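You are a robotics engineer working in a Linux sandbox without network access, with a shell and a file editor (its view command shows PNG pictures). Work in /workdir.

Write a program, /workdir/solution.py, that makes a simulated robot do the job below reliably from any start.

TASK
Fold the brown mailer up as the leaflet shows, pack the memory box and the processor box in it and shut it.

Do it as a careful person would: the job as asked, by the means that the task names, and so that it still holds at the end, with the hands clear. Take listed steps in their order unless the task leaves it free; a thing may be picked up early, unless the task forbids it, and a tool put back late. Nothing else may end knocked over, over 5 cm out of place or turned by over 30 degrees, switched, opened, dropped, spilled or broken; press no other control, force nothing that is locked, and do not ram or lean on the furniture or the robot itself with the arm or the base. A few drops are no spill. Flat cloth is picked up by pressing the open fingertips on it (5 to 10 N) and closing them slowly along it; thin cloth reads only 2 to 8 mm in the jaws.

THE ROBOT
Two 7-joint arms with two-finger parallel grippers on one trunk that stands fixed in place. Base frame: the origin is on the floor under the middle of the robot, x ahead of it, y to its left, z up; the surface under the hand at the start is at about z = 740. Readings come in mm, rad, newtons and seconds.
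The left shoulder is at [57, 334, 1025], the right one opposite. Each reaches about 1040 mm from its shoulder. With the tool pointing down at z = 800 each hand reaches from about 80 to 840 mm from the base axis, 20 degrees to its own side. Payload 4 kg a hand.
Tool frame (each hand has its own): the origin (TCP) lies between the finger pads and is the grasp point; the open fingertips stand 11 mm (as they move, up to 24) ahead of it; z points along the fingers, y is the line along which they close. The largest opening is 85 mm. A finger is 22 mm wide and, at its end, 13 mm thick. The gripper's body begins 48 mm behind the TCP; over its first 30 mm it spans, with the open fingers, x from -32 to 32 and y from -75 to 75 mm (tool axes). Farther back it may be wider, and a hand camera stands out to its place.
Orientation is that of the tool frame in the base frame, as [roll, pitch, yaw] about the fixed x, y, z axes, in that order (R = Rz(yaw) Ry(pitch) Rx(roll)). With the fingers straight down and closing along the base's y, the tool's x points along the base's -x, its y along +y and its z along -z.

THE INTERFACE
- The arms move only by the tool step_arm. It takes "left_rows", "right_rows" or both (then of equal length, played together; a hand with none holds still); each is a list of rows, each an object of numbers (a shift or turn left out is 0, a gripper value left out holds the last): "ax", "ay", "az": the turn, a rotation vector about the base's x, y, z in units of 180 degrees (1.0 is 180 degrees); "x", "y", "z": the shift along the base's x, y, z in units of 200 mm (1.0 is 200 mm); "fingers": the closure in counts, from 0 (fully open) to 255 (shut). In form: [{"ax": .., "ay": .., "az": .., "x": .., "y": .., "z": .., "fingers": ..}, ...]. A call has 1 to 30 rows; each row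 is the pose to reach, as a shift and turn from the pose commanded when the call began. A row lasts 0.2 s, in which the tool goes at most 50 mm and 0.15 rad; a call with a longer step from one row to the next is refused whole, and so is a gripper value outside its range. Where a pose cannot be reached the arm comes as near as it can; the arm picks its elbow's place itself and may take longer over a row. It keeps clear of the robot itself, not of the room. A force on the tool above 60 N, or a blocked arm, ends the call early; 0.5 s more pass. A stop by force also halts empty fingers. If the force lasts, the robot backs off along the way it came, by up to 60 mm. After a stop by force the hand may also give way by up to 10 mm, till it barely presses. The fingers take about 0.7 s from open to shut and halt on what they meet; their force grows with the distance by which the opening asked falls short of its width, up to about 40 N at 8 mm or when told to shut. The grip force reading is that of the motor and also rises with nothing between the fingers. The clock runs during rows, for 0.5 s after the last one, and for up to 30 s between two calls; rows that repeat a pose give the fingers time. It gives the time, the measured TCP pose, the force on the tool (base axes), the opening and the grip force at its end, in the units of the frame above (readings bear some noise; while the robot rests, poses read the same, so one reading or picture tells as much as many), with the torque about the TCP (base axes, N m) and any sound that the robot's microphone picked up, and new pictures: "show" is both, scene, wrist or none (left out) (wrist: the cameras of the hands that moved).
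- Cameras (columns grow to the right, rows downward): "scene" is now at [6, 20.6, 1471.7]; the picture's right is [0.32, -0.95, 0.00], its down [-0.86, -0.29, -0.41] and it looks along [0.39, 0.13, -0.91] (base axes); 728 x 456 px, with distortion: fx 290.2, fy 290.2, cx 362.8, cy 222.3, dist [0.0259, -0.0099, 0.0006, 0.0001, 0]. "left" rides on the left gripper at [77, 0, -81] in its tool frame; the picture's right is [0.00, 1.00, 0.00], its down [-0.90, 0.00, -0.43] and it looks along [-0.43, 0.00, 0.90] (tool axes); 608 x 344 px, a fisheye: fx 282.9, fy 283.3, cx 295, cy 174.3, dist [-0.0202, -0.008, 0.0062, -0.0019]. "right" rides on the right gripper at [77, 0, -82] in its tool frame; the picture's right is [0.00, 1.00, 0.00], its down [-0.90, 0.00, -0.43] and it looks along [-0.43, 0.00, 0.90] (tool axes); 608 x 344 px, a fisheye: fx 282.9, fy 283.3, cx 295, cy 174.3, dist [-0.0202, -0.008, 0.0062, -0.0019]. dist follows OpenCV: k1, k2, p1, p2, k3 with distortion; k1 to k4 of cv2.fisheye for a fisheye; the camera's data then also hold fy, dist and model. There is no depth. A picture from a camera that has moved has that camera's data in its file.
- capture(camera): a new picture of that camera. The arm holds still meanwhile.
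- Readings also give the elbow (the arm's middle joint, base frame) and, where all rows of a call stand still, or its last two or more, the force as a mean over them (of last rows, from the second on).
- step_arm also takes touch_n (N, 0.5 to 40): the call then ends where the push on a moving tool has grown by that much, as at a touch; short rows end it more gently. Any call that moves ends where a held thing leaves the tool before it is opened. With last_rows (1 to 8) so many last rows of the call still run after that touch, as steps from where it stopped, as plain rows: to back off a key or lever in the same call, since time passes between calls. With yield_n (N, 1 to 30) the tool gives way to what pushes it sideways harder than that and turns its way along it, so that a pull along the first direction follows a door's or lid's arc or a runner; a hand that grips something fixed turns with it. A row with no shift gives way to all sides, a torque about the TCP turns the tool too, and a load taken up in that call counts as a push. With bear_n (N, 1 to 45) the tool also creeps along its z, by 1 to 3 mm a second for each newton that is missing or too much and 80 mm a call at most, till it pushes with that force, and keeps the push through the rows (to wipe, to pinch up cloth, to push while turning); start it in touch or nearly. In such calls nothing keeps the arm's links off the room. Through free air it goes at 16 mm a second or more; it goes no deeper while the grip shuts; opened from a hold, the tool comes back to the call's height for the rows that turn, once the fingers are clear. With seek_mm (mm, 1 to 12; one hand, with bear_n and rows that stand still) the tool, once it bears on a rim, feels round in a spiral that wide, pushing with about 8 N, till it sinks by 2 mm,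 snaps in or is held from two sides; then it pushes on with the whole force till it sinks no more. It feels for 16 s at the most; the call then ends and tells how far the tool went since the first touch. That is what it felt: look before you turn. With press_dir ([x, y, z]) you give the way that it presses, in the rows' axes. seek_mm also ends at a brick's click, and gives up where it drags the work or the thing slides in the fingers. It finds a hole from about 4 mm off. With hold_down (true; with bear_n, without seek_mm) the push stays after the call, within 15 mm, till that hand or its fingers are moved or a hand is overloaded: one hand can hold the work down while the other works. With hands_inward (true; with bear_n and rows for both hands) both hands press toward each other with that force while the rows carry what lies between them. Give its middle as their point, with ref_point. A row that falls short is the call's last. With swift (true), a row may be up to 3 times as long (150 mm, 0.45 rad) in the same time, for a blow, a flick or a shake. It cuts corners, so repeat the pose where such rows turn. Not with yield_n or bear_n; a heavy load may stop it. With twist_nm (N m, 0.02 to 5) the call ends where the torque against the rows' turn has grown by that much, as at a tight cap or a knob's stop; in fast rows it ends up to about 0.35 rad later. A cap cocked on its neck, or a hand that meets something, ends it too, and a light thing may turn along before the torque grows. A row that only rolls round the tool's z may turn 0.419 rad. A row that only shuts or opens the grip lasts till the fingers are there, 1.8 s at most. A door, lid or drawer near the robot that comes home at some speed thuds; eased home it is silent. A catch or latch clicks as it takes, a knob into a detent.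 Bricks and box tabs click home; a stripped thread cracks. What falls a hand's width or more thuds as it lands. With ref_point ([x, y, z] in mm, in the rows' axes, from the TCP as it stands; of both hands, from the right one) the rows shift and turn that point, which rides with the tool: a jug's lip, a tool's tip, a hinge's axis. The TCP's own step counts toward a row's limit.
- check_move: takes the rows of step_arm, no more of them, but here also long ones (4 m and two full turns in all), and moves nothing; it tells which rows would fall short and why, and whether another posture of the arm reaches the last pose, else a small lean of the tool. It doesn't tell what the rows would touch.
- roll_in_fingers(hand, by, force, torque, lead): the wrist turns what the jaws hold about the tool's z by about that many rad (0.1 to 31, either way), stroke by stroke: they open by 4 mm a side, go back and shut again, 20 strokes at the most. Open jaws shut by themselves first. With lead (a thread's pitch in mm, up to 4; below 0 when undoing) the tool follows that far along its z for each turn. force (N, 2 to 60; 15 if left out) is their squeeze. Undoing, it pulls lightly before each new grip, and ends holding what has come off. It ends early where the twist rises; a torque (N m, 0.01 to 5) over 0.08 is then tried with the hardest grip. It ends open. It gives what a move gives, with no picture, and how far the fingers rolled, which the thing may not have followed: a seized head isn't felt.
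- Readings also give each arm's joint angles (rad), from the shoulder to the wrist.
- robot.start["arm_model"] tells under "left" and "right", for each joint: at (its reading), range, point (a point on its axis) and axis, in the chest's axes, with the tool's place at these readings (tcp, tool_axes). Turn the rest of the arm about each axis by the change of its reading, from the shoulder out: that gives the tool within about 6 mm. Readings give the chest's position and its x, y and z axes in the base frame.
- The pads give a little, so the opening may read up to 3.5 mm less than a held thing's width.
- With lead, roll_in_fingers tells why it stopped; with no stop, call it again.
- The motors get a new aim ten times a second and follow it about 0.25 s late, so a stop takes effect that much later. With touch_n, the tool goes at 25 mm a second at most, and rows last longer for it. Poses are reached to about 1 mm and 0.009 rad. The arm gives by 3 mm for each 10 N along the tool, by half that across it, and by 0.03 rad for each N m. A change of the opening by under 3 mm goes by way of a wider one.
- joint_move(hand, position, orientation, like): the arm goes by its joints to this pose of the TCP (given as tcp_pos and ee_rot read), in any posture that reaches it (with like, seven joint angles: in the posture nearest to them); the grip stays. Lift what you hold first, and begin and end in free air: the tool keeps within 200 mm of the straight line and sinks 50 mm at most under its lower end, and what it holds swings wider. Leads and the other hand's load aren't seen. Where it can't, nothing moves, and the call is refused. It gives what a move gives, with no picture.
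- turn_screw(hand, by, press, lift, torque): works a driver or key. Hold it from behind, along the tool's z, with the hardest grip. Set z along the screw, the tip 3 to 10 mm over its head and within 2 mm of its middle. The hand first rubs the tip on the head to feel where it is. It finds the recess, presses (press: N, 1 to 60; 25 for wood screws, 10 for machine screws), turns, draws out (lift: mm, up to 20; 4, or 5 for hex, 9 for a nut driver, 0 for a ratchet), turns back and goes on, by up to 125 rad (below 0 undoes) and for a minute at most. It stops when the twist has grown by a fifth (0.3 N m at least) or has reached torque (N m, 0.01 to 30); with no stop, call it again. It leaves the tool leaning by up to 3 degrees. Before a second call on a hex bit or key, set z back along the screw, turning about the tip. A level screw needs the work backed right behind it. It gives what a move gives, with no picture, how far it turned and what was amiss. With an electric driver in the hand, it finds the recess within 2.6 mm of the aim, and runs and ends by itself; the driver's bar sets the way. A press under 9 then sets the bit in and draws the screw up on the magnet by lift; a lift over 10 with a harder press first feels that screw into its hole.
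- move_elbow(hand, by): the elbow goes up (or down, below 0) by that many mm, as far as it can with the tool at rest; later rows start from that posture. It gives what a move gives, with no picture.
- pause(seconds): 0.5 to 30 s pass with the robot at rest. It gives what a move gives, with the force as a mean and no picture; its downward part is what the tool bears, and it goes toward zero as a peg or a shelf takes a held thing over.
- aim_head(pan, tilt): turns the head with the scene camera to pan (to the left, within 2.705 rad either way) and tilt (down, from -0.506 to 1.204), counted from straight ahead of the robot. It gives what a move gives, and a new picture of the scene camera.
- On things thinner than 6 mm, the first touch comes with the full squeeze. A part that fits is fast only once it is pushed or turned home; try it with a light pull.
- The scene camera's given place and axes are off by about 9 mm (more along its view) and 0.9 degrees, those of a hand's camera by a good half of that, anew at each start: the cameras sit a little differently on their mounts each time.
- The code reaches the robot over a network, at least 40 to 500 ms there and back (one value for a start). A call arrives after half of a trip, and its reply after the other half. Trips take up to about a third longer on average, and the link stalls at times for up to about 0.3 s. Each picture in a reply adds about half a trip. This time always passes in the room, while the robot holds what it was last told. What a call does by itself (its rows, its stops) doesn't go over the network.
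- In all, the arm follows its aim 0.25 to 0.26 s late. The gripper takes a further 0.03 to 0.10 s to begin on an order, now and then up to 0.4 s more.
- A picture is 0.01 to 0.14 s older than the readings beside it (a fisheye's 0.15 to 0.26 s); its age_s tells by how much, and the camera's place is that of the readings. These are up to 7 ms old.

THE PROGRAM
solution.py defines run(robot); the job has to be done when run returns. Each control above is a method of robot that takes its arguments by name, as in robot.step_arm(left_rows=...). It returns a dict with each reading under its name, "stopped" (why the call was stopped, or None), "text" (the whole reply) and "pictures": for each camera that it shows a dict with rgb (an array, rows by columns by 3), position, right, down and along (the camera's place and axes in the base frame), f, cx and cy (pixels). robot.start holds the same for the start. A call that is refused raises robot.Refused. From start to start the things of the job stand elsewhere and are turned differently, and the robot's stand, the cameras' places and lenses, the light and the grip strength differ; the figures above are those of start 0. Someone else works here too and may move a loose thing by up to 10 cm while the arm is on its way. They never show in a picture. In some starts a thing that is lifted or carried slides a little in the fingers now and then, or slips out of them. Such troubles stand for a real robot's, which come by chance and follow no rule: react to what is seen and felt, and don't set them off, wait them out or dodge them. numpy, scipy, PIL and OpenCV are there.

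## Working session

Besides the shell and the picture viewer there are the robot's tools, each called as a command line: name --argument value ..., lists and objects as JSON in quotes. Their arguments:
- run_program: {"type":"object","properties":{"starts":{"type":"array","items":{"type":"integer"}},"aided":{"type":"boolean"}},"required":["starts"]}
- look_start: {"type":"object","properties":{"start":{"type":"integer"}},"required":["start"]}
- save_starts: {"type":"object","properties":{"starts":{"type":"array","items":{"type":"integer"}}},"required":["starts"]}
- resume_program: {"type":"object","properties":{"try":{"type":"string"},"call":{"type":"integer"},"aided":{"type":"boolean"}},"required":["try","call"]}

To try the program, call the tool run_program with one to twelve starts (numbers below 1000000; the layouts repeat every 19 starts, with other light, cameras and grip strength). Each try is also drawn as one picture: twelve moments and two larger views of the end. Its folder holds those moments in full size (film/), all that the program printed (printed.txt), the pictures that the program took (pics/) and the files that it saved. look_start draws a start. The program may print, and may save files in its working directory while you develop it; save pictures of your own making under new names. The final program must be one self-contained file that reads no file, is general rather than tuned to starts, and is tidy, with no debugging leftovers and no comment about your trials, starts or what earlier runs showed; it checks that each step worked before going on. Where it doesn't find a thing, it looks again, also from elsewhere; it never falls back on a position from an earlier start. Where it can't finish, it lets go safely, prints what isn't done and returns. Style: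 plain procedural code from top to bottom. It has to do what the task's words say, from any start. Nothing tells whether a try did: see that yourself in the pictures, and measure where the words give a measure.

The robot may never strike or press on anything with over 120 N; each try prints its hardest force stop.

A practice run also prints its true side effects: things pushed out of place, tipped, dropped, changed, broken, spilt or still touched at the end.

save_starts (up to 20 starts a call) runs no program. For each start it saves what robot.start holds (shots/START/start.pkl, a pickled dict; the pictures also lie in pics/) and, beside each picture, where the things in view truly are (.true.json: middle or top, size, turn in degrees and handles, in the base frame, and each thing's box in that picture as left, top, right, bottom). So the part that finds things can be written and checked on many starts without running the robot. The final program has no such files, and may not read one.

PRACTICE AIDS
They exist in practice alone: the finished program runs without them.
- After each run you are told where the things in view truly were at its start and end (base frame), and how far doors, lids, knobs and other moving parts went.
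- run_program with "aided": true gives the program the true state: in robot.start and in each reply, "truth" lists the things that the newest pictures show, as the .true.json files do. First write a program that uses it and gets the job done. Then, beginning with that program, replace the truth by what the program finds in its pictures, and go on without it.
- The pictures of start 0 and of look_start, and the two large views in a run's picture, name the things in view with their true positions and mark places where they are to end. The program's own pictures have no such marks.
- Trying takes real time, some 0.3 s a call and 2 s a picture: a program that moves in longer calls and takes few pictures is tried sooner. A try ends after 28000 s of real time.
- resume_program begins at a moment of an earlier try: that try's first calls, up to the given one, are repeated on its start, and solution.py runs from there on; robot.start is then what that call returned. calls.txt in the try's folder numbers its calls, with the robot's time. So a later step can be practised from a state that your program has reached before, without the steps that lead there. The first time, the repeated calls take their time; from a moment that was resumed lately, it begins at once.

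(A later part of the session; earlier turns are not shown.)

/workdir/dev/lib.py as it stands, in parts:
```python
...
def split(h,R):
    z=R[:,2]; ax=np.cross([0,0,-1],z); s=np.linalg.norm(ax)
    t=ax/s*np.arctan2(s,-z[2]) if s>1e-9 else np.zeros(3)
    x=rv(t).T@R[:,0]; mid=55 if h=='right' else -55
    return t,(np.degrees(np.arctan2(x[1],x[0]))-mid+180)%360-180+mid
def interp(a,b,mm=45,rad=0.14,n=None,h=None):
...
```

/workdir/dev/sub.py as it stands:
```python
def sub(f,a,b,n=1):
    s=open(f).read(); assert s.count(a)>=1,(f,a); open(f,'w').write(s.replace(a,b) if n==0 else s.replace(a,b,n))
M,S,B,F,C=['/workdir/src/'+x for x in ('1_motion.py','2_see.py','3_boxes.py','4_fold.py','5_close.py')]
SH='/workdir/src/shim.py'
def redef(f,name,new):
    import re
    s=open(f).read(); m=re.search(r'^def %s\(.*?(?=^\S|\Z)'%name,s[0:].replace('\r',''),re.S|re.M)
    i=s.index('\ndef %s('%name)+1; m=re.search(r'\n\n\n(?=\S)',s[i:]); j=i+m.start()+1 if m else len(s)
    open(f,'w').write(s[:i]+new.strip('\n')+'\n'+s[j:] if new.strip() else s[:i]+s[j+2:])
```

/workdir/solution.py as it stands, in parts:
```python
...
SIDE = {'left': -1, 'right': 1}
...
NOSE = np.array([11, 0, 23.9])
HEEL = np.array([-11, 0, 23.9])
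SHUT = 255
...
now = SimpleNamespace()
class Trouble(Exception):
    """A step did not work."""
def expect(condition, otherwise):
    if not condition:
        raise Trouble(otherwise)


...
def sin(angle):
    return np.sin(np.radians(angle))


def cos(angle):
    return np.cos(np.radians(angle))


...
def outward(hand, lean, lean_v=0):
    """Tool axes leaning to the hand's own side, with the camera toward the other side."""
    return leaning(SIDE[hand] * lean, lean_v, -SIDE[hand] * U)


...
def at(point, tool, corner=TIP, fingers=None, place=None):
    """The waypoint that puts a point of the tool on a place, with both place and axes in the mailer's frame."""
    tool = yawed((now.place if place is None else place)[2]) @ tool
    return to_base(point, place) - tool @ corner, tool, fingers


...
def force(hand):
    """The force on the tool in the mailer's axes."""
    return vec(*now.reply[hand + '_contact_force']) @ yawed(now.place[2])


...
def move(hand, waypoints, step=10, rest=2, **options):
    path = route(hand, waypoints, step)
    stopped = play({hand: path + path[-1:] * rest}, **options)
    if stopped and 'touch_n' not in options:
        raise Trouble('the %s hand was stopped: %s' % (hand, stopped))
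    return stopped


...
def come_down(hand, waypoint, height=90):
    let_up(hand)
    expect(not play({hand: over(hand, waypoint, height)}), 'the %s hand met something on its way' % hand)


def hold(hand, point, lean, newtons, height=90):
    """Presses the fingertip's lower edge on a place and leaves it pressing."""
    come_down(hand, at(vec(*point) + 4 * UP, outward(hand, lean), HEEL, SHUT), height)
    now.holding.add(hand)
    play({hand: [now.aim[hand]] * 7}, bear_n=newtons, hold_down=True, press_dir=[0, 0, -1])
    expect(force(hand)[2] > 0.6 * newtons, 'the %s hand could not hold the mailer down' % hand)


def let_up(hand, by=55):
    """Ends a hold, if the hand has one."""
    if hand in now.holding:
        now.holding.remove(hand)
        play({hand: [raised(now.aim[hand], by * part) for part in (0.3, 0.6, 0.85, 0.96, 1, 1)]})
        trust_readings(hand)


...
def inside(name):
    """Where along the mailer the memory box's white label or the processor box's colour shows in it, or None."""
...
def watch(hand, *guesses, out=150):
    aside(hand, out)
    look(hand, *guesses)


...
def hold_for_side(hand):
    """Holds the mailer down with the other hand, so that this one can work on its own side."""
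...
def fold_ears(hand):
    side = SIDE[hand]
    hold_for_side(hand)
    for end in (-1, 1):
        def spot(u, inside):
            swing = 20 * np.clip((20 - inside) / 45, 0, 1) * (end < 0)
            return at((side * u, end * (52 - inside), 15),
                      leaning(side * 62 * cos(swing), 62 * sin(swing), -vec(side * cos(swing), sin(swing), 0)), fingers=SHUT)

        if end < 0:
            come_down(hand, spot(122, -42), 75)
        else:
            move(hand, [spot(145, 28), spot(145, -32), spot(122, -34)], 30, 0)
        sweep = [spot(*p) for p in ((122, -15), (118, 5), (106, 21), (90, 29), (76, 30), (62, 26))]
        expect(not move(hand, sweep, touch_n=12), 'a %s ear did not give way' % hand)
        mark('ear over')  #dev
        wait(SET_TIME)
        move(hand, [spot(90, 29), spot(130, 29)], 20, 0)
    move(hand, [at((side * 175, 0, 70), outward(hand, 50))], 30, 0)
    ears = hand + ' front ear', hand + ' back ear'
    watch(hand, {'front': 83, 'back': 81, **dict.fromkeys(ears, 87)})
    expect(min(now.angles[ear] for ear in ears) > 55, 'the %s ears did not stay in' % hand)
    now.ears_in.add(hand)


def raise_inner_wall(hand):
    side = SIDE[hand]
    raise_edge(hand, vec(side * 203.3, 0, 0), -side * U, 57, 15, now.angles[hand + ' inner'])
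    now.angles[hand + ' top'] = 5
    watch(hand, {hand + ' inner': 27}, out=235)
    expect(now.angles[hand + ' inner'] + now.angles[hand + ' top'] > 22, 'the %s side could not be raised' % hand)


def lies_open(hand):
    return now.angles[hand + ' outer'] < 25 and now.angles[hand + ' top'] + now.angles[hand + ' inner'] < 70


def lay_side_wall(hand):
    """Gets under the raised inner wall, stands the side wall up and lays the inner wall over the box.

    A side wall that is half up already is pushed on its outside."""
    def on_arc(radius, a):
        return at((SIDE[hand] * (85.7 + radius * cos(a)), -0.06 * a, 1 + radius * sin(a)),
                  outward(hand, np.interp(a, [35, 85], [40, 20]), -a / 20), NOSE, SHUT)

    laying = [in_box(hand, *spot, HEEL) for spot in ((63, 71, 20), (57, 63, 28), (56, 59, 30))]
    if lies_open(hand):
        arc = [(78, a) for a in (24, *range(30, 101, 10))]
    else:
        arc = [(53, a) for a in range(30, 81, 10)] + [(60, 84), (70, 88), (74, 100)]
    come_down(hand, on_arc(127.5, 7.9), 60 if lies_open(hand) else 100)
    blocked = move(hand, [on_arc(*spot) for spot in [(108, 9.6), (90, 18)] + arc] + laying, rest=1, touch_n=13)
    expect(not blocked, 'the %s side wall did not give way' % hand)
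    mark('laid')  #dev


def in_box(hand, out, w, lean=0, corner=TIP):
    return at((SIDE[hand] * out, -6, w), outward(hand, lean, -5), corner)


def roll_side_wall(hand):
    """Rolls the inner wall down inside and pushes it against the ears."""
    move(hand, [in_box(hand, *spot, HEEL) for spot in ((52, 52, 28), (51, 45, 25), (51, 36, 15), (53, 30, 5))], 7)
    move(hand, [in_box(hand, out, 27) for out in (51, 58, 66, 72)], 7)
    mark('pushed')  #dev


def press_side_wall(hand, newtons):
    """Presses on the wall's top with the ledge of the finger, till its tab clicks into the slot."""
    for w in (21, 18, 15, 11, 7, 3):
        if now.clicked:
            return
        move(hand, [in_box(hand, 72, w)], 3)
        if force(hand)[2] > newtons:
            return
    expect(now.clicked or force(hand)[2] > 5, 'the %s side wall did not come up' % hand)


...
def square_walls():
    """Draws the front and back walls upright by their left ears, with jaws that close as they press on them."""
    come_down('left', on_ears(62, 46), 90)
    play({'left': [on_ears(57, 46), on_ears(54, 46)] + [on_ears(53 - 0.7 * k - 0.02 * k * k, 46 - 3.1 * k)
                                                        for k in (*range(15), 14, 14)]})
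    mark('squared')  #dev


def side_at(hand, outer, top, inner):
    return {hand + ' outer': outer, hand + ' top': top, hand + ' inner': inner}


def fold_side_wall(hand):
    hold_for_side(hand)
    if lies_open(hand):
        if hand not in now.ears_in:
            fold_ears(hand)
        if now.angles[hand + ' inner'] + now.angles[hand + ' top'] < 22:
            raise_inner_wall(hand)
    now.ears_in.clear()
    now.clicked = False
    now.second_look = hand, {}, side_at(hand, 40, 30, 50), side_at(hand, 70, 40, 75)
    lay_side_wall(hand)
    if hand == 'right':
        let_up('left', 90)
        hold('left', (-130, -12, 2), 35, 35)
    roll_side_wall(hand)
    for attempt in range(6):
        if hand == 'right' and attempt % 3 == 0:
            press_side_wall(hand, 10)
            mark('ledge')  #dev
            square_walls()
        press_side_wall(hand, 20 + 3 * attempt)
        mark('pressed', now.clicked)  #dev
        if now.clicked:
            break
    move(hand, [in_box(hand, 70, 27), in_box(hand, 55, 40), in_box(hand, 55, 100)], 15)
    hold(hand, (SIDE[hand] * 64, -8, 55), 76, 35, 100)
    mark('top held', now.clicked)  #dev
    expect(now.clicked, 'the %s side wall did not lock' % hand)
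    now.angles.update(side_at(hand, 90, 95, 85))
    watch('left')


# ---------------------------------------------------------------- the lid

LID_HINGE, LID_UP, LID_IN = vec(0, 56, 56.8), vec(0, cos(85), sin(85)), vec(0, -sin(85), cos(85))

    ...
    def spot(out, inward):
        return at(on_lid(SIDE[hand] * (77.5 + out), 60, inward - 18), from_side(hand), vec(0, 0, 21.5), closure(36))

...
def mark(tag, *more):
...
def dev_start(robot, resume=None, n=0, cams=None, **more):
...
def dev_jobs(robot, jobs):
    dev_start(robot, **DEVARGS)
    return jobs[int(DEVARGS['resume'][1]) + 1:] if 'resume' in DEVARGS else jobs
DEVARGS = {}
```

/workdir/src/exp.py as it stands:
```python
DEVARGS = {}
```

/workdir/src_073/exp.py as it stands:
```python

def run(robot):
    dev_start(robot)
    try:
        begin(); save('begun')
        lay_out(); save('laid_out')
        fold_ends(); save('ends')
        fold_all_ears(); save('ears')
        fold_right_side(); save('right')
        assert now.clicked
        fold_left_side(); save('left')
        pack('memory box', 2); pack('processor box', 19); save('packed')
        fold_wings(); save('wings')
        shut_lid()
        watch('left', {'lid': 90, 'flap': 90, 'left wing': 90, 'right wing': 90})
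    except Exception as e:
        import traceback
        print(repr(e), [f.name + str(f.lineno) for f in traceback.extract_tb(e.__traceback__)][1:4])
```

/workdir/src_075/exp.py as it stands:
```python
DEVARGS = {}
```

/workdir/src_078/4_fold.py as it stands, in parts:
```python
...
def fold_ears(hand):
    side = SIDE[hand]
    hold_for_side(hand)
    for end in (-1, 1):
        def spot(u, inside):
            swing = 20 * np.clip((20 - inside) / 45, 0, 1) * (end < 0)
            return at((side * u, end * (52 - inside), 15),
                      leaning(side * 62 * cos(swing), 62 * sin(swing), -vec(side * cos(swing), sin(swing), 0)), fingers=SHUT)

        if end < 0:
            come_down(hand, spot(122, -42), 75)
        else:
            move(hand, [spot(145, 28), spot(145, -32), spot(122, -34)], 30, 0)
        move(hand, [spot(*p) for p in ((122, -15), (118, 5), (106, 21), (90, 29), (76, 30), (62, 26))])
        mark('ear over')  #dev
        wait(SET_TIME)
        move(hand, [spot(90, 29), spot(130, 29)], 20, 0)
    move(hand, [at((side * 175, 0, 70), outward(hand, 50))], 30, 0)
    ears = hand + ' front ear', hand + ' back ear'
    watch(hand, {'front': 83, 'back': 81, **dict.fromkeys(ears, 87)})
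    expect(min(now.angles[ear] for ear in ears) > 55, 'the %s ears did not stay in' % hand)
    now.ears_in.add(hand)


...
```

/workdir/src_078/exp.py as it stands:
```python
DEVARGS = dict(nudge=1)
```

```bash
cd /workdir; cat > tmp/e.py <<'E'
exec(open('/workdir/dev/sub.py').read())
sub(F,"""        sweep = [spot(*p) for p in ((122, -15), (118, 5), (106, 21), (90, 29), (76, 30), (62, 26))]
        expect(not move(hand, sweep, touch_n=12), 'a %s ear did not give way' % hand)
""","""        move(hand, [spot(*p) for p in ((122, -15), (118, 5), (106, 21), (90, 29), (76, 30), (62, 26))])
""")
redef(F,'lies_open','')
redef(F,'lay_side_wall','''
def lay_side_wall(hand):
    """Gets under the raised inner wall, stands the side wall up and lays the inner wall over the box.

    A side wall that has been rolled before is pushed on its outside, and the finger then slides over its top."""
    def on_arc(radius, a):
        return at((SIDE[hand] * (85.7 + radius * cos(a)), -0.06 * a, 1 + radius * sin(a)),
                  outward(hand, np.interp(a, [35, 85], [40, 20]), -a / 20), NOSE, SHUT)

    if now.angles[hand + ' top'] + now.angles[hand + ' inner'] < 68:
        arc = (99, 16), (95, 25), (93, 35), (91, 45), (87, 55), (82, 65), (78, 75), (78, 88), (78, 100)
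        laying = (63, 71, 20), (57, 63, 28), (56, 59, 30)
    else:
        arc = (90, 16), (53, 25), (53, 40), (53, 55), (53, 70), (54, 80), (56, 86)
        laying = (103, 54, 20), (92, 57, 20), (82, 59, 20), (74, 57, 20), (64, 54, 25), (56, 52, 30)
    come_down(hand, on_arc(127.5, 7.9), 100)
    blocked = move(hand, [on_arc(*spot) for spot in ((108, 9.6), *arc)], rest=0, touch_n=14)
    expect(not blocked, 'the %s side wall did not give way' % hand)
    mark('stood')  #dev
    move(hand, [in_box(hand, *spot, HEEL) for spot in laying], rest=1)
    mark('laid')  #dev
''')
redef(F,'roll_side_wall','''
def roll_side_wall(hand):
    """Rolls the inner wall down inside."""
    move(hand, [in_box(hand, *spot, HEEL) for spot in ((52, 52, 28), (51, 45, 25), (51, 36, 15), (53, 30, 5))]
         + [in_box(hand, out, 27) for out in (51, 58, 66)], 7)
''')
redef(F,'press_side_wall','''
def press_side_wall(hand, lean, newtons):
    """Pushes the inner wall against the ears with the fingertip leading, so that its tab stands over the slot,
    and presses on the wall's top with the ledge of the finger till the tab clicks."""
    for out in np.arange(70.5, 83, 1.5):
        move(hand, [in_box(hand, out, 25, -lean)], 3)
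        if -SIDE[hand] * force(hand)[0] > 4:
            break
    mark('pushed', out, lean)  #dev
    for w in (21, 18, 15, 12, 9, 6, 3, 0):
        if now.clicked:
            return
        move(hand, [in_box(hand, out, w, -lean)], 3)
        if force(hand)[2] > newtons:
            return
    expect(now.clicked or force(hand)[2] > 5, 'the %s side wall did not come up' % hand)
''')
sub(F,"""    mark('squared')  #dev
""","""    now.ears_in.discard('left')
    mark('squared')  #dev
""")
redef(F,'fold_side_wall','''
def fold_side_wall(hand):
    hold_for_side(hand)
    if hand not in now.ears_in:
        fold_ears(hand)
    if sum(now.angles[name] for name in side_at(hand, 0, 0, 0)) < 22:
        raise_inner_wall(hand)
    now.clicked = False
    now.second_look = hand, {}, side_at(hand, 40, 30, 50), side_at(hand, 70, 40, 75)
    lay_side_wall(hand)
    if hand == 'right':
        let_up('left', 90)
        hold('left', (-130, -12, 2), 35, 35)
    roll_side_wall(hand)
    if DEVARGS.get('fail', {}).pop(hand, 0):  #dev
        press_side_wall(hand, 0, 3)  #dev
        move(hand, [in_box(hand, 70, 27), in_box(hand, 55, 40), in_box(hand, 55, 100)], 15)  #dev
        raise Trouble('test')  #dev
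    for attempt, lean in enumerate(DEVARGS.get('leans', (1.5, 2.5, 5, 1, 2, 4))):
        if hand == 'right' and attempt % 3 == 0:
            press_side_wall(hand, lean, 10)
            mark('ledge')  #dev
            square_walls()
        if not now.clicked:
            press_side_wall(hand, lean, 20 + 2 * attempt)
        mark('pressed', now.clicked)  #dev
        if now.clicked:
            break
    move(hand, [in_box(hand, 70, 27), in_box(hand, 55, 40), in_box(hand, 55, 100)], 15)
    expect(now.clicked, 'the %s side wall did not lock' % hand)
    hold(hand, (SIDE[hand] * 64, -8, 55), 76, 35, 100)
    mark('top held', now.clicked)  #dev
    now.angles.update(side_at(hand, 90, 95, 85))
    watch('left')
''')
sub(SH,"""    dev_start(robot, **DEVARGS)
""","""    DEVARGS.update(DEVARGS.get('by', {}).get(int(os.getcwd().split('start')[-1].split('_')[0]), {}))
    dev_start(robot, **DEVARGS)
    jobs = jobs[:DEVARGS.get('stop')]
""")
open('/workdir/src/exp.py','w').write('''DEVARGS = dict(stop=4, by={42: {}, 46: {}, 51: {}, 32: {}, 
 19: dict(leans=(2.5,5,1)), 21: dict(leans=(2.5,5,1)), 25: dict(leans=(5,2.5,1)), 11: dict(leans=(5,2.5,1)), 
 4: dict(leans=(-2,2.5,5,1)), 8: dict(leans=(3.5,2.5,5,1)),
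 0: dict(fail=dict(left=1,right=1)), 1: dict(fail=dict(left=1,right=1))})
''')
E
python3 tmp/e.py; grep -n "ears_in" src/*.py; bash dev/b.sh; python3 -m pyflakes solution.py 2>/dev/null | head; cat dev/b.sh
```

```text
src/4_fold.py:251:    now.ears_in.add(hand)
src/4_fold.py:320:    now.ears_in.discard('left')
src/4_fold.py:330:    if hand not in now.ears_in:
src/6_run.py:34:    now.holding, now.ears_in, now.clicked = set(), set(), False
#!/bin/bash
# b.sh [experiment file]: builds the dev solution
cd /workdir/src && cat [0-9]_*.py shim.py ${1:-exp.py} > ../solution.py && python3 -m py_compile ../solution.py
```

run_program --starts '[42,46,51,32,19,21,25,11,4,8,0,1]' --aided true

```text
start 42: the program ran to its end; ended at 572 s after 285 calls; force stops 0; side effects: mailer right roll is still touched; picture: runs/080_start42/film.png
truly, at the start (base frame, mm): brown mailer middle [385.0, -75.0, 741.0], turned -95.0 degrees; memory box middle [566.0, 289.0, 748.0], turned 109.0 degrees; brown mailer inside top [389.0, -75.0, 742.0], turned -95.0 degrees; processor box middle [592.0, 172.0, 748.0], turned -65.0 degrees; brown mailer right lid wing middle [534.0, -186.0, 741.0], turned to 0.0 degrees (shut 90.0, open 0.0); brown mailer right back ear middle [453.0, -187.0, 741.0], turned to 0.0 degrees (shut 90.0, open 0.0); brown mailer left inner wall middle [400.0, 98.0, 741.0], turned to -0.0 degrees (shut 90.0, open 0.0); key switch middle [495.0, 424.0, 756.0], turned -90.0 degrees; key switch middle [451.0, 424.0, 756.0], turned -90.0 degrees; key switch middle [539.0, 424.0, 756.0], turned -90.0 degrees; key switch middle [407.0, 424.0, 756.0], turned -90.0 degrees; brown mailer left wall top middle [397.0, 69.0, 741.0], turned to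 -0.0 degrees (shut 90.0, open 0.0); brown mailer lid middle [541.0, -88.0, 741.0], turned to -0.0 degrees (shut 90.0, open 0.0); brown mailer back wall middle [464.0, -82.0, 741.0], turned to -0.0 degrees (shut 90.0, open 0.0); brown mailer right outer wall middle [376.0, -189.0, 741.0], turned to -0.0 degrees (shut 90.0, open 0.0); brown mailer right wall top middle [373.0, -219.0, 741.0], turned to -0.0 degrees (shut 90.0, open 0.0)
truly, at the end (base frame, mm): brown mailer middle [446.0, -130.0, 741.0], turned -93.0 degrees; memory box middle [566.0, 289.0, 748.0], turned 109.0 degrees; brown mailer inside top [450.0, -130.0, 742.0], turned -93.0 degrees; processor box middle [592.0, 172.0, 748.0], turned -65.0 degrees; brown mailer right wall top middle [442.0, -213.0, 797.0], turned to 97.2 degrees (shut 90.0, open 0.0); brown mailer right inner wall middle [442.0, -211.0, 769.0], turned to 83.2 degrees (shut 90.0, open 0.0); brown mailer right outer wall middle [442.0, -215.0, 769.0], turned to 90.4 degrees (shut 90.0, open 0.0); brown mailer right front ear middle [413.0, -212.0, 767.0], turned to 90.0 degrees (shut 90.0, open 0.0); brown mailer right back ear middle [471.0, -215.0, 767.0], turned to 90.0 degrees (shut 90.0, open 0.0); brown mailer right lid wing middle [487.0, -230.0, 848.0], turned to 0.1 degrees (shut 90.0, open 0.0); brown mailer left lid wing middle [497.0, -34.0, 848.0], turned to -1.3 degrees (shut 90.0, open 0.0); brown mailer front wall middle [395.0, -128.0, 769.0], turned to 89.4 degrees (shut 90.0, open 0.0); brown mailer lid middle [492.0, -132.0, 847.0], turned to 5.4 degrees (shut 90.0, open 0.0); brown mailer back wall middle [497.0, -132.0, 769.0], turned to 90.1 degrees (shut 90.0, open 0.0); brown mailer left wall top middle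 [450.0, -46.0, 797.0], turned to 95.3 degrees (shut 90.0, open 0.0); brown mailer left outer wall middle [450.0, -44.0, 769.0], turned to 89.5 degrees (shut 90.0, open 0.0)
truly, parts that move: brown mailer right lid wing turns from 90 (shut) to 0 (open) degrees: 0 at the start, 0 to 0.2 on the way, 0.1 at the end; brown mailer right back ear turns from 90 (shut) to 0 (open) degrees: 0 at the start, -1.2 to 146.1 on the way, 90 at the end; brown mailer left inner wall turns from 90 (shut) to 0 (open) degrees: -0 at the start, -0 to 136.9 on the way, 84 at the end; brown mailer left wall top turns from 90 (shut) to 0 (open) degrees: -0 at the start, -0.2 to 97 on the way, 95.3 at the end; brown mailer lid turns from 90 (shut) to 0 (open) degrees: -0 at the start, -0.1 to 22 on the way, 5.4 at the end; brown mailer back wall turns from 90 (shut) to 0 (open) degrees: -0 at the start, -0 to 147.7 on the way, 90.1 at the end; brown mailer right outer wall turns from 90 (shut) to 0 (open) degrees: -0 at the start, -0.2 to 90.5 on the way, 90.4 at the end; brown mailer right wall top turns from 90 (shut) to 0 (open) degrees: -0 at the start, -0.1 to 97.2 on the way, 97.2 at the end
The mailer is folded, packed and shut.

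start 46: the program ran to its end; ended at 615 s after 282 calls; force stops 0; side effects: mailer right roll is still touched; picture: runs/080_start46/film.png
truly, at the start (base frame, mm): brown mailer middle [446.0, -120.0, 741.0], turned -99.0 degrees; memory box middle [403.0, 151.0, 748.0], turned -76.0 degrees; brown mailer inside top [450.0, -121.0, 742.0], turned -99.0 degrees; processor box middle [508.0, 126.0, 748.0], turned -171.0 degrees; brown mailer right wall top middle [423.0, -263.0, 741.0], turned to -0.0 degrees (shut 90.0, open 0.0); brown mailer right inner wall middle [419.0, -292.0, 741.0], turned to -0.0 degrees (shut 90.0, open 0.0); brown mailer right back ear middle [506.0, -237.0, 741.0], turned to 0.0 degrees (shut 90.0, open 0.0); brown mailer right outer wall middle [428.0, -233.0, 741.0], turned to -0.0 degrees (shut 90.0, open 0.0); brown mailer right lid wing middle [587.0, -242.0, 741.0], turned to 0.0 degrees (shut 90.0, open 0.0); key switch middle [445.0, 324.0, 756.0], turned -90.0 degrees; key switch middle [401.0, 324.0, 756.0], turned -90.0 degrees; brown mailer right front ear middle [353.0, -212.0, 741.0], turned to -0.0 degrees (shut 90.0, open 0.0); key switch middle [489.0, 324.0, 756.0], turned -90.0 degrees; key switch middle [357.0, 324.0, 756.0], turned -90.0 degrees; brown mailer back wall middle [524.0, -133.0, 741.0], turned to -0.0 degrees (shut 90.0, open 0.0); brown mailer left inner wall middle [474.0, 51.0, 741.0], turned to -0.0 degrees (shut 90.0, open 0.0)
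truly, at the end (base frame, mm): brown mailer middle [414.0, -129.0, 741.0], turned -96.0 degrees; memory box middle [401.0, 180.0, 748.0], turned -76.0 degrees; brown mailer inside top [418.0, -129.0, 742.0], turned -96.0 degrees; processor box middle [529.0, 172.0, 748.0], turned -172.0 degrees; brown mailer right wall top middle [405.0, -211.0, 797.0], turned to 97.1 degrees (shut 90.0, open 0.0); brown mailer right inner wall middle [405.0, -209.0, 769.0], turned to 83.3 degrees (shut 90.0, open 0.0); brown mailer right outer wall middle [404.0, -214.0, 769.0], turned to 90.4 degrees (shut 90.0, open 0.0); brown mailer right front ear middle [376.0, -208.0, 767.0], turned to 90.0 degrees (shut 90.0, open 0.0); brown mailer right back ear middle [435.0, -215.0, 769.0], turned to 90.0 degrees (shut 90.0, open 0.0); brown mailer right lid wing middle [457.0, -232.0, 848.0], turned to 0.1 degrees (shut 90.0, open 0.0); brown mailer front wall middle [364.0, -123.0, 769.0], turned to 91.3 degrees (shut 90.0, open 0.0); brown mailer left lid wing middle [479.0, -37.0, 848.0], turned to -1.2 degrees (shut 90.0, open 0.0); brown mailer back wall middle [466.0, -134.0, 769.0], turned to 85.6 degrees (shut 90.0, open 0.0); brown mailer lid middle [468.0, -135.0, 847.0], turned to 4.9 degrees (shut 90.0, open 0.0); brown mailer left wall top middle [423.0, -45.0, 797.0], turned to 95.5 degrees (shut 90.0, open 0.0); brown mailer left outer wall middle [423.0, -43.0, 769.0], turned to 89.5 degrees (shut 90.0, open 0.0)
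truly, parts that move: brown mailer right wall top turns from 90 (shut) to 0 (open) degrees: -0 at the start, -0.2 to 97.2 on the way, 97.1 at the end; brown mailer right inner wall turns from 90 (shut) to 0 (open) degrees: -0 at the start, -0 to 128.2 on the way, 83.3 at the end; brown mailer right back ear turns from 90 (shut) to 0 (open) degrees: 0 at the start, -1.2 to 145.3 on the way, 90 at the end; brown mailer right outer wall turns from 90 (shut) to 0 (open) degrees: -0 at the start, -0.2 to 90.6 on the way, 90.4 at the end; brown mailer right lid wing turns from 90 (shut) to 0 (open) degrees: 0 at the start, 0 to 0.1 on the way, 0.1 at the end; brown mailer right front ear turns from 90 (shut) to 0 (open) degrees: -0 at the start, -27.5 to 149 on the way, 90 at the end; brown mailer back wall turns from 90 (shut) to 0 (open) degrees: -0 at the start, -0 to 147.6 on the way, 85.6 at the end; brown mailer left inner wall turns from 90 (shut) to 0 (open) degrees: -0 at the start, -0 to 136.7 on the way, 83.7 at the end
The mailer is folded, packed and shut.

start 51: the program ran to its end; ended at 628 s after 308 calls; force stops 0; side effects: mailer right roll is still touched; picture: runs/080_start51/film.png
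truly, at the start (base frame, mm): brown mailer middle [407.0, -89.0, 741.0], turned -58.0 degrees; memory box middle [374.0, 217.0, 748.0], turned -75.0 degrees; brown mailer inside top [410.0, -87.0, 742.0], turned -58.0 degrees; processor box middle [492.0, 137.0, 750.0], turned 166.0 degrees; brown mailer right wall top middle [484.0, -211.0, 741.0], turned to -0.0 degrees (shut 90.0, open 0.0); brown mailer right inner wall middle [499.0, -236.0, 741.0], turned to -0.0 degrees (shut 90.0, open 0.0); brown mailer right outer wall middle [467.0, -185.0, 741.0], turned to -0.0 degrees (shut 90.0, open 0.0); brown mailer right back ear middle [528.0, -137.0, 741.0], turned to 0.0 degrees (shut 90.0, open 0.0); brown mailer right front ear middle [398.0, -220.0, 741.0], turned to -0.0 degrees (shut 90.0, open 0.0); rubber stamp middle [635.0, 265.0, 779.0], turned -100.0 degrees; brown mailer right lid wing middle [593.0, -88.0, 741.0], turned to 0.0 degrees (shut 90.0, open 0.0); brown mailer back wall middle [473.0, -47.0, 741.0], turned to -0.0 degrees (shut 90.0, open 0.0); brown mailer left lid wing middle [488.0, 78.0, 741.0], turned to -0.0 degrees (shut 90.0, open 0.0); brown mailer front wall middle [340.0, -131.0, 741.0], turned to -0.0 degrees (shut 90.0, open 0.0); brown mailer lid middle [539.0, -5.0, 741.0], turned to -0.0 degrees (shut 90.0, open 0.0); key switch middle [439.0, 424.0, 756.0], turned -90.0 degrees
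truly, at the end (base frame, mm): brown mailer middle [412.0, -132.0, 741.0], turned -90.0 degrees; memory box middle [374.0, 217.0, 748.0], turned -75.0 degrees; brown mailer inside top [416.0, -132.0, 742.0], turned -90.0 degrees; processor box middle [500.0, 196.0, 748.0], turned 166.0 degrees; brown mailer right wall top middle [411.0, -215.0, 797.0], turned to 97.2 degrees (shut 90.0, open 0.0); brown mailer right inner wall middle [411.0, -213.0, 769.0], turned to 83.2 degrees (shut 90.0, open 0.0); brown mailer right outer wall middle [411.0, -218.0, 769.0], turned to 90.4 degrees (shut 90.0, open 0.0); brown mailer right front ear middle [382.0, -215.0, 768.0], turned to 90.0 degrees (shut 90.0, open 0.0); brown mailer right back ear middle [440.0, -216.0, 767.0], turned to 90.0 degrees (shut 90.0, open 0.0); brown mailer right lid wing middle [458.0, -231.0, 848.0], turned to 0.1 degrees (shut 90.0, open 0.0); brown mailer left lid wing middle [459.0, -34.0, 848.0], turned to -1.2 degrees (shut 90.0, open 0.0); brown mailer front wall middle [360.0, -132.0, 769.0], turned to 89.3 degrees (shut 90.0, open 0.0); brown mailer lid middle [458.0, -132.0, 847.0], turned to 5.4 degrees (shut 90.0, open 0.0); brown mailer back wall middle [463.0, -132.0, 769.0], turned to 89.9 degrees (shut 90.0, open 0.0); brown mailer left wall top middle [412.0, -48.0, 797.0], turned to 95.5 degrees (shut 90.0, open 0.0); brown mailer left outer wall middle [412.0, -46.0, 769.0], turned to 89.5 degrees (shut 90.0, open 0.0)
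truly, parts that move: brown mailer right wall top turns from 90 (shut) to 0 (open) degrees: -0 at the start, -0.2 to 97.3 on the way, 97.2 at the end; brown mailer right inner wall turns from 90 (shut) to 0 (open) degrees: -0 at the start, -0 to 128.6 on the way, 83.2 at the end; brown mailer right outer wall turns from 90 (shut) to 0 (open) degrees: -0 at the start, -0.2 to 90.5 on the way, 90.4 at the end; brown mailer right back ear turns from 90 (shut) to 0 (open) degrees: 0 at the start, -1.2 to 146 on the way, 90 at the end; brown mailer right front ear turns from 90 (shut) to 0 (open) degrees: -0 at the start, -27.5 to 147.7 on the way, 90 at the end; brown mailer right lid wing turns from 90 (shut) to 0 (open) degrees: 0 at the start, 0 to 0.2 on the way, 0.1 at the end; brown mailer back wall turns from 90 (shut) to 0 (open) degrees: -0 at the start, -0 to 147.4 on the way, 89.9 at the end; brown mailer left lid wing turns from 90 (shut) to 0 (open) degrees: -0 at the start, -1.4 to 0.2 on the way, -1.2 at the end
The mailer is folded, packed and shut.

start 32: the program ran to its end; ended at 657 s after 298 calls; force stops 0; side effects: mailer right roll is still touched; picture: runs/080_start32/film.png
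truly, at the start (base frame, mm): brown mailer middle [407.0, -89.0, 741.0], turned -58.0 degrees; memory box middle [374.0, 217.0, 748.0], turned -75.0 degrees; brown mailer inside top [410.0, -87.0, 742.0], turned -58.0 degrees; processor box middle [492.0, 137.0, 750.0], turned 166.0 degrees; rubber stamp middle [635.0, 265.0, 779.0], turned -100.0 degrees; brown mailer right inner wall middle [499.0, -236.0, 741.0], turned to -0.0 degrees (shut 90.0, open 0.0); brown mailer right wall top middle [484.0, -211.0, 741.0], turned to -0.0 degrees (shut 90.0, open 0.0); key switch middle [439.0, 424.0, 756.0], turned -90.0 degrees; brown mailer right outer wall middle [467.0, -185.0, 741.0], turned to -0.0 degrees (shut 90.0, open 0.0); brown mailer left lid wing middle [488.0, 78.0, 741.0], turned to -0.0 degrees (shut 90.0, open 0.0); key switch middle [395.0, 424.0, 756.0], turned -90.0 degrees; brown mailer right back ear middle [528.0, -137.0, 741.0], turned to 0.0 degrees (shut 90.0, open 0.0); brown mailer right front ear middle [398.0, -220.0, 741.0], turned to -0.0 degrees (shut 90.0, open 0.0); key switch middle [351.0, 424.0, 756.0], turned -90.0 degrees; key switch middle [439.0, 466.0, 756.0], turned -90.0 degrees; key switch middle [395.0, 466.0, 756.0], turned -90.0 degrees
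truly, at the end (base frame, mm): brown mailer middle [411.0, -131.0, 741.0], turned -90.0 degrees; memory box middle [374.0, 217.0, 748.0], turned -75.0 degrees; brown mailer inside top [415.0, -131.0, 742.0], turned -90.0 degrees; processor box middle [504.0, 196.0, 748.0], turned 166.0 degrees; brown mailer right wall top middle [411.0, -214.0, 797.0], turned to 97.1 degrees (shut 90.0, open 0.0); brown mailer right inner wall middle [411.0, -212.0, 769.0], turned to 83.3 degrees (shut 90.0, open 0.0); brown mailer right outer wall middle [411.0, -216.0, 769.0], turned to 90.4 degrees (shut 90.0, open 0.0); brown mailer right front ear middle [382.0, -214.0, 767.0], turned to 90.0 degrees (shut 90.0, open 0.0); brown mailer right back ear middle [440.0, -214.0, 768.0], turned to 90.0 degrees (shut 90.0, open 0.0); brown mailer right lid wing middle [459.0, -229.0, 848.0], turned to 0.1 degrees (shut 90.0, open 0.0); brown mailer left lid wing middle [459.0, -33.0, 848.0], turned to -1.2 degrees (shut 90.0, open 0.0); brown mailer front wall middle [360.0, -131.0, 769.0], turned to 89.8 degrees (shut 90.0, open 0.0); brown mailer lid middle [459.0, -131.0, 847.0], turned to 5.3 degrees (shut 90.0, open 0.0); brown mailer back wall middle [462.0, -131.0, 769.0], turned to 89.4 degrees (shut 90.0, open 0.0); brown mailer left wall top middle [411.0, -47.0, 797.0], turned to 95.5 degrees (shut 90.0, open 0.0); brown mailer left outer wall middle [411.0, -45.0, 769.0], turned to 89.5 degrees (shut 90.0, open 0.0)
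truly, parts that move: brown mailer right inner wall turns from 90 (shut) to 0 (open) degrees: -0 at the start, -0 to 129.2 on the way, 83.3 at the end; brown mailer right wall top turns from 90 (shut) to 0 (open) degrees: -0 at the start, -0.4 to 97.2 on the way, 97.1 at the end; brown mailer right outer wall turns from 90 (shut) to 0 (open) degrees: -0 at the start, -0.2 to 90.6 on the way, 90.4 at the end; brown mailer left lid wing turns from 90 (shut) to 0 (open) degrees: -0 at the start, -1.3 to 0.2 on the way, -1.2 at the end; brown mailer right back ear turns from 90 (shut) to 0 (open) degrees: 0 at the start, -1.2 to 146.5 on the way, 90 at the end; brown mailer right front ear turns from 90 (shut) to 0 (open) degrees: -0 at the start, -27.6 to 148.5 on the way, 90 at the end; brown mailer back wall turns from 90 (shut) to 0 (open) degrees: -0 at the start, -0 to 147.6 on the way, 89.4 at the end; brown mailer front wall turns from 90 (shut) to 0 (open) degrees: -0 at the start, -0 to 152.4 on the way, 89.8 at the end
The mailer is folded, packed and shut.

start 19: the program ran to its end; ended at 632 s after 299 calls; force stops 0; side effects: mailer right side is still touched; mailer right roll is still touched; picture: runs/080_start19/film.png
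truly, at the start (base frame, mm): brown mailer middle [383.0, -87.0, 741.0], turned -55.0 degrees; memory box middle [308.0, 270.0, 748.0], turned -96.0 degrees; brown mailer inside top [386.0, -84.0, 742.0], turned -55.0 degrees; processor box middle [418.0, 173.0, 748.0], turned 90.0 degrees; brown mailer right back ear middle [507.0, -128.0, 741.0], turned to 0.0 degrees (shut 90.0, open 0.0); brown mailer right lid wing middle [568.0, -75.0, 741.0], turned to 0.0 degrees (shut 90.0, open 0.0); brown mailer right outer wall middle [448.0, -180.0, 741.0], turned to -0.0 degrees (shut 90.0, open 0.0); brown mailer right wall top middle [466.0, -204.0, 741.0], turned to -0.0 degrees (shut 90.0, open 0.0); brown mailer right inner wall middle [483.0, -228.0, 741.0], turned to -0.0 degrees (shut 90.0, open 0.0); brown mailer back wall middle [447.0, -41.0, 741.0], turned to -0.0 degrees (shut 90.0, open 0.0); brown mailer lid middle [511.0, 4.0, 741.0], turned to -0.0 degrees (shut 90.0, open 0.0); brown mailer right front ear middle [380.0, -217.0, 741.0], turned to -0.0 degrees (shut 90.0, open 0.0); leaflet middle [770.0, -21.0, 873.0], turned -91.0 degrees; brown mailer tuck flap middle [571.0, 47.0, 741.0], turned to -0.0 degrees (shut 90.0, open 0.0); rubber stamp middle [635.0, 265.0, 779.0], turned -100.0 degrees; brown mailer front wall middle [318.0, -132.0, 741.0], turned to 0.0 degrees (shut 90.0, open 0.0)
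truly, at the end (base frame, mm): brown mailer middle [421.0, -143.0, 741.0], turned -89.0 degrees; memory box middle [308.0, 270.0, 748.0], turned -96.0 degrees; brown mailer inside top [425.0, -143.0, 742.0], turned -89.0 degrees; processor box middle [418.0, 173.0, 748.0], turned 90.0 degrees; brown mailer right wall top middle [422.0, -226.0, 797.0], turned to 97.2 degrees (shut 90.0, open 0.0); brown mailer right inner wall middle [422.0, -224.0, 769.0], turned to 83.2 degrees (shut 90.0, open 0.0); brown mailer right outer wall middle [422.0, -228.0, 769.0], turned to 90.4 degrees (shut 90.0, open 0.0); brown mailer right front ear middle [393.0, -226.0, 768.0], turned to 90.0 degrees (shut 90.0, open 0.0); brown mailer right back ear middle [450.0, -226.0, 767.0], turned to 90.0 degrees (shut 90.0, open 0.0); brown mailer right lid wing middle [467.0, -241.0, 848.0], turned to 0.1 degrees (shut 90.0, open 0.0); brown mailer front wall middle [370.0, -143.0, 769.0], turned to 89.3 degrees (shut 90.0, open 0.0); brown mailer lid middle [466.0, -142.0, 847.0], turned to 4.9 degrees (shut 90.0, open 0.0); brown mailer left lid wing middle [466.0, -44.0, 848.0], turned to -1.5 degrees (shut 90.0, open 0.0); brown mailer back wall middle [472.0, -142.0, 769.0], turned to 91.1 degrees (shut 90.0, open 0.0); brown mailer left wall top middle [421.0, -59.0, 797.0], turned to 95.6 degrees (shut 90.0, open 0.0); brown mailer left outer wall middle [421.0, -57.0, 769.0], turned to 89.5 degrees (shut 90.0, open 0.0)
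truly, parts that move: brown mailer right back ear turns from 90 (shut) to 0 (open) degrees: 0 at the start, -1.2 to 145.1 on the way, 90 at the end; brown mailer right lid wing turns from 90 (shut) to 0 (open) degrees: 0 at the start, 0 to 0.2 on the way, 0.1 at the end; brown mailer right outer wall turns from 90 (shut) to 0 (open) degrees: -0 at the start, -0.2 to 90.5 on the way, 90.4 at the end; brown mailer right wall top turns from 90 (shut) to 0 (open) degrees: -0 at the start, -0.3 to 97.3 on the way, 97.2 at the end; brown mailer right inner wall turns from 90 (shut) to 0 (open) degrees: -0 at the start, -0 to 128.4 on the way, 83.2 at the end; brown mailer back wall turns from 90 (shut) to 0 (open) degrees: -0 at the start, -0 to 147.6 on the way, 91.1 at the end; brown mailer lid turns from 90 (shut) to 0 (open) degrees: -0 at the start, -0.1 to 20.5 on the way, 4.9 at the end; brown mailer right front ear turns from 90 (shut) to 0 (open) degrees: -0 at the start, -27.5 to 145.8 on the way, 90 at the end
The mailer is folded, packed and shut.

start 21: the program ran to its end; ended at 734 s after 331 calls; force stops 0; side effects: mailer right side is still touched; mailer right roll is still touched; picture: runs/080_start21/film.png
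truly, at the start (base frame, mm): brown mailer middle [535.0, -241.0, 741.0], turned -107.0 degrees; memory box middle [460.0, 62.0, 748.0], turned -97.0 degrees; brown mailer inside top [539.0, -242.0, 742.0], turned -107.0 degrees; processor box middle [625.0, -34.0, 750.0], turned -143.0 degrees; brown mailer right inner wall middle [483.0, -407.0, 741.0], turned to -0.0 degrees (shut 90.0, open 0.0); brown mailer right wall top middle [492.0, -379.0, 741.0], turned to -0.0 degrees (shut 90.0, open 0.0); brown mailer right outer wall middle [501.0, -350.0, 741.0], turned to -0.0 degrees (shut 90.0, open 0.0); brown mailer right back ear middle [577.0, -365.0, 741.0], turned to 0.0 degrees (shut 90.0, open 0.0); brown mailer right front ear middle [430.0, -319.0, 741.0], turned to -0.0 degrees (shut 90.0, open 0.0); brown mailer right lid wing middle [657.0, -382.0, 741.0], turned to 0.0 degrees (shut 90.0, open 0.0); key switch middle [545.0, 224.0, 756.0], turned -90.0 degrees; key switch middle [501.0, 224.0, 756.0], turned -90.0 degrees; key switch middle [589.0, 224.0, 756.0], turned -90.0 degrees; brown mailer back wall middle [610.0, -265.0, 741.0], turned to 0.0 degrees (shut 90.0, open 0.0); key switch middle [457.0, 224.0, 756.0], turned -90.0 degrees; switch holder middle [523.0, 245.0, 747.0], turned -90.0 degrees
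truly, at the end (base frame, mm): brown mailer middle [489.0, -145.0, 741.0], turned -99.0 degrees; memory box middle [690.0, 228.0, 748.0], turned -98.0 degrees; brown mailer inside top [493.0, -145.0, 742.0], turned -99.0 degrees; processor box middle [699.0, 120.0, 748.0], turned -144.0 degrees; brown mailer right wall top middle [476.0, -227.0, 797.0], turned to 98.0 degrees (shut 90.0, open 0.0); brown mailer right inner wall middle [476.0, -225.0, 769.0], turned to 82.4 degrees (shut 90.0, open 0.0); brown mailer right outer wall middle [475.0, -230.0, 769.0], turned to 89.6 degrees (shut 90.0, open 0.0); brown mailer right front ear middle [446.0, -223.0, 768.0], turned to 89.4 degrees (shut 90.0, open 0.0); brown mailer right back ear middle [504.0, -232.0, 767.0], turned to 89.5 degrees (shut 90.0, open 0.0); brown mailer right lid wing middle [517.0, -249.0, 848.0], turned to 0.1 degrees (shut 90.0, open 0.0); brown mailer front wall middle [438.0, -137.0, 769.0], turned to 88.5 degrees (shut 90.0, open 0.0); brown mailer left lid wing middle [549.0, -55.0, 848.0], turned to -1.4 degrees (shut 90.0, open 0.0); brown mailer lid middle [533.0, -152.0, 847.0], turned to 5.2 degrees (shut 90.0, open 0.0); brown mailer back wall middle [539.0, -153.0, 769.0], turned to 91.0 degrees (shut 90.0, open 0.0); brown mailer left wall top middle [502.0, -62.0, 797.0], turned to 95.6 degrees (shut 90.0, open 0.0); brown mailer left outer wall middle [502.0, -60.0, 769.0], turned to 89.5 degrees (shut 90.0, open 0.0)
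truly, parts that move: brown mailer right inner wall turns from 90 (shut) to 0 (open) degrees: -0 at the start, -0 to 128.4 on the way, 82.4 at the end; brown mailer right wall top turns from 90 (shut) to 0 (open) degrees: -0 at the start, -0.2 to 98 on the way, 98 at the end; brown mailer right outer wall turns from 90 (shut) to 0 (open) degrees: -0 at the start, -0.2 to 90.5 on the way, 89.6 at the end; brown mailer right back ear turns from 90 (shut) to 0 (open) degrees: 0 at the start, -5.7 to 142.6 on the way, 89.5 at the end; brown mailer right front ear turns from 90 (shut) to 0 (open) degrees: -0 at the start, -23.2 to 148.8 on the way, 89.4 at the end; brown mailer right lid wing turns from 90 (shut) to 0 (open) degrees: 0 at the start, 0 to 0.1 on the way, 0.1 at the end; brown mailer back wall turns from 90 (shut) to 0 (open) degrees: 0 at the start, 0 to 148.2 on the way, 91 at the end; brown mailer lid turns from 90 (shut) to 0 (open) degrees: -0 at the start, -0.1 to 19.7 on the way, 5.2 at the end
The mailer is folded, packed and shut.

start 25: the program ran to its end; ended at 656 s after 338 calls; force stops 1, the hardest at 62 N; side effects: mailer right roll is still touched; picture: runs/080_start25/film.png
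truly, at the start (base frame, mm): brown mailer middle [384.0, -249.0, 741.0], turned -125.0 degrees; memory box middle [255.0, 42.0, 748.0], turned 73.0 degrees; brown mailer inside top [387.0, -252.0, 742.0], turned -125.0 degrees; processor box middle [402.0, 45.0, 748.0], turned 69.0 degrees; brown mailer right lid wing middle [458.0, -420.0, 741.0], turned to 0.0 degrees (shut 90.0, open 0.0); brown mailer right back ear middle [387.0, -380.0, 741.0], turned to 0.0 degrees (shut 90.0, open 0.0); brown mailer lid middle [513.0, -339.0, 741.0], turned to -0.0 degrees (shut 90.0, open 0.0); brown mailer back wall middle [449.0, -294.0, 741.0], turned to 0.0 degrees (shut 90.0, open 0.0); brown mailer right outer wall middle [319.0, -343.0, 741.0], turned to 0.0 degrees (shut 90.0, open 0.0); brown mailer right wall top middle [302.0, -368.0, 741.0], turned to -0.0 degrees (shut 90.0, open 0.0); brown mailer right inner wall middle [285.0, -392.0, 741.0], turned to -0.0 degrees (shut 90.0, open 0.0); brown mailer tuck flap middle [574.0, -381.0, 741.0], turned to -0.0 degrees (shut 90.0, open 0.0); rubber stamp middle [635.0, 115.0, 779.0], turned -100.0 degrees; leaflet middle [719.0, -184.0, 873.0], turned -89.0 degrees; brown mailer left inner wall middle [483.0, -106.0, 741.0], turned to -0.0 degrees (shut 90.0, open 0.0); brown mailer right front ear middle [260.0, -292.0, 741.0], turned to -0.0 degrees (shut 90.0, open 0.0)
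truly, at the end (base frame, mm): brown mailer middle [418.0, -145.0, 741.0], turned -94.0 degrees; memory box middle [296.0, 172.0, 748.0], turned 73.0 degrees; brown mailer inside top [422.0, -145.0, 742.0], turned -94.0 degrees; processor box middle [545.0, 128.0, 748.0], turned 69.0 degrees; brown mailer right wall top middle [411.0, -227.0, 797.0], turned to 97.2 degrees (shut 90.0, open 0.0); brown mailer right inner wall middle [411.0, -225.0, 769.0], turned to 83.2 degrees (shut 90.0, open 0.0); brown mailer right outer wall middle [411.0, -230.0, 769.0], turned to 90.4 degrees (shut 90.0, open 0.0); brown mailer right front ear middle [381.0, -225.0, 769.0], turned to 90.1 degrees (shut 90.0, open 0.0); brown mailer right back ear middle [442.0, -230.0, 769.0], turned to 90.1 degrees (shut 90.0, open 0.0); brown mailer right lid wing middle [464.0, -247.0, 848.0], turned to 0.1 degrees (shut 90.0, open 0.0); brown mailer front wall middle [365.0, -141.0, 769.0], turned to 85.8 degrees (shut 90.0, open 0.0); brown mailer left lid wing middle [480.0, -51.0, 848.0], turned to -0.8 degrees (shut 90.0, open 0.0); brown mailer back wall middle [471.0, -149.0, 769.0], turned to 85.6 degrees (shut 90.0, open 0.0); brown mailer lid middle [472.0, -149.0, 847.0], turned to 5.8 degrees (shut 90.0, open 0.0); brown mailer left wall top middle [424.0, -61.0, 797.0], turned to 95.4 degrees (shut 90.0, open 0.0); brown mailer left outer wall middle [424.0, -59.0, 769.0], turned to 89.5 degrees (shut 90.0, open 0.0)
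truly, parts that move: brown mailer right lid wing turns from 90 (shut) to 0 (open) degrees: 0 at the start, 0 to 0.2 on the way, 0.1 at the end; brown mailer right back ear turns from 90 (shut) to 0 (open) degrees: 0 at the start, -5.5 to 147.7 on the way, 90.1 at the end; brown mailer lid turns from 90 (shut) to 0 (open) degrees: -0 at the start, -0.1 to 20.7 on the way, 5.8 at the end; brown mailer back wall turns from 90 (shut) to 0 (open) degrees: 0 at the start, 0 to 148.2 on the way, 85.6 at the end; brown mailer right outer wall turns from 90 (shut) to 0 (open) degrees: 0 at the start, -0.2 to 90.6 on the way, 90.4 at the end; brown mailer right wall top turns from 90 (shut) to 0 (open) degrees: -0 at the start, -0.2 to 97.2 on the way, 97.2 at the end; brown mailer right inner wall turns from 90 (shut) to 0 (open) degrees: -0 at the start, -0 to 139.6 on the way, 83.2 at the end; brown mailer tuck flap turns from 90 (shut) to 0 (open) degrees: -0 at the start, -75.9 to 100.7 on the way, -19.9 at the end
The mailer is folded, packed and shut.

start 11: the program ran to its end; ended at 1026 s after 542 calls; force stops 2, the hardest at 63 N; side effects: none; picture: runs/080_start11/film.png
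truly, at the start (base frame, mm): brown mailer middle [285.0, -116.0, 741.0], turned -95.0 degrees; memory box middle [345.0, 102.0, 750.0], turned -9.0 degrees; brown mailer inside top [289.0, -116.0, 742.0], turned -95.0 degrees; processor box middle [459.0, 1.0, 750.0], turned -113.0 degrees; rubber stamp middle [635.0, 115.0, 779.0], turned -100.0 degrees; key switch middle [439.0, 274.0, 756.0], turned -90.0 degrees; key switch middle [395.0, 274.0, 756.0], turned -90.0 degrees; key switch middle [439.0, 316.0, 756.0], turned -90.0 degrees; brown mailer right lid wing middle [433.0, -229.0, 741.0], turned to 0.0 degrees (shut 90.0, open 0.0); key switch middle [395.0, 316.0, 756.0], turned -90.0 degrees; key switch middle [351.0, 274.0, 756.0], turned -90.0 degrees; brown mailer left lid wing middle [451.0, -33.0, 741.0], turned to -0.0 degrees (shut 90.0, open 0.0); switch holder middle [373.0, 295.0, 747.0], turned -90.0 degrees; brown mailer right back ear middle [351.0, -228.0, 741.0], turned to 0.0 degrees (shut 90.0, open 0.0); brown mailer tuck flap middle [515.0, -138.0, 741.0], turned to -0.0 degrees (shut 90.0, open 0.0); brown mailer lid middle [441.0, -131.0, 741.0], turned to -0.0 degrees (shut 90.0, open 0.0)
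truly, at the end (base frame, mm): brown mailer middle [410.0, -246.0, 741.0], turned -89.0 degrees; memory box middle [317.0, 173.0, 748.0], turned -10.0 degrees; brown mailer inside top [414.0, -246.0, 742.0], turned -89.0 degrees; processor box middle [534.0, 145.0, 748.0], turned -112.0 degrees; brown mailer tuck flap middle [482.0, -245.0, 919.0], turned to -21.2 degrees (shut 90.0, open 0.0); brown mailer lid middle [468.0, -245.0, 847.0], turned to -0.4 degrees (shut 90.0, open 0.0); brown mailer right lid wing middle [470.0, -343.0, 848.0], turned to 0.6 degrees (shut 90.0, open 0.0); brown mailer right inner wall middle [412.0, -360.0, 798.0], turned to 51.0 degrees (shut 90.0, open 0.0); brown mailer front wall middle [358.0, -248.0, 769.0], turned to 89.2 degrees (shut 90.0, open 0.0); brown mailer left lid wing middle [466.0, -147.0, 848.0], turned to -1.4 degrees (shut 90.0, open 0.0); brown mailer right front ear middle [382.0, -331.0, 768.0], turned to 89.4 degrees (shut 90.0, open 0.0); brown mailer back wall middle [462.0, -245.0, 769.0], turned to 86.2 degrees (shut 90.0, open 0.0); brown mailer right back ear middle [442.0, -330.0, 769.0], turned to 88.3 degrees (shut 90.0, open 0.0); brown mailer left inner wall middle [405.0, -72.0, 742.0], turned to 0.3 degrees (shut 90.0, open 0.0); brown mailer right wall top middle [413.0, -378.0, 776.0], turned to 47.1 degrees (shut 90.0, open 0.0); brown mailer right outer wall middle [412.0, -355.0, 757.0], turned to 35.4 degrees (shut 90.0, open 0.0)
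truly, parts that move: brown mailer right lid wing turns from 90 (shut) to 0 (open) degrees: 0 at the start, 0 to 0.9 on the way, 0.6 at the end; brown mailer left lid wing turns from 90 (shut) to 0 (open) degrees: -0 at the start, -1.5 to 0.2 on the way, -1.4 at the end; brown mailer right back ear turns from 90 (shut) to 0 (open) degrees: 0 at the start, -1.2 to 163.8 on the way, 88.3 at the end; brown mailer tuck flap turns from 90 (shut) to 0 (open) degrees: -0 at the start, -76.7 to 102.5 on the way, -21.2 at the end; brown mailer lid turns from 90 (shut) to 0 (open) degrees: -0 at the start, -3.8 to 21.2 on the way, -0.4 at the end; brown mailer back wall turns from 90 (shut) to 0 (open) degrees: 0 at the start, 0 to 147.5 on the way, 86.2 at the end; brown mailer front wall turns from 90 (shut) to 0 (open) degrees: -0 at the start, -0 to 151.4 on the way, 89.2 at the end; brown mailer right outer wall turns from 90 (shut) to 0 (open) degrees: -0 at the start, -0.2 to 124 on the way, 35.4 at the end
Stopped: the right side wall did not come up. Not done: the side walls.

start 4: the program ran to its end; ended at 504 s after 256 calls; force stops 0; side effects: none; picture: runs/080_start4/film.png
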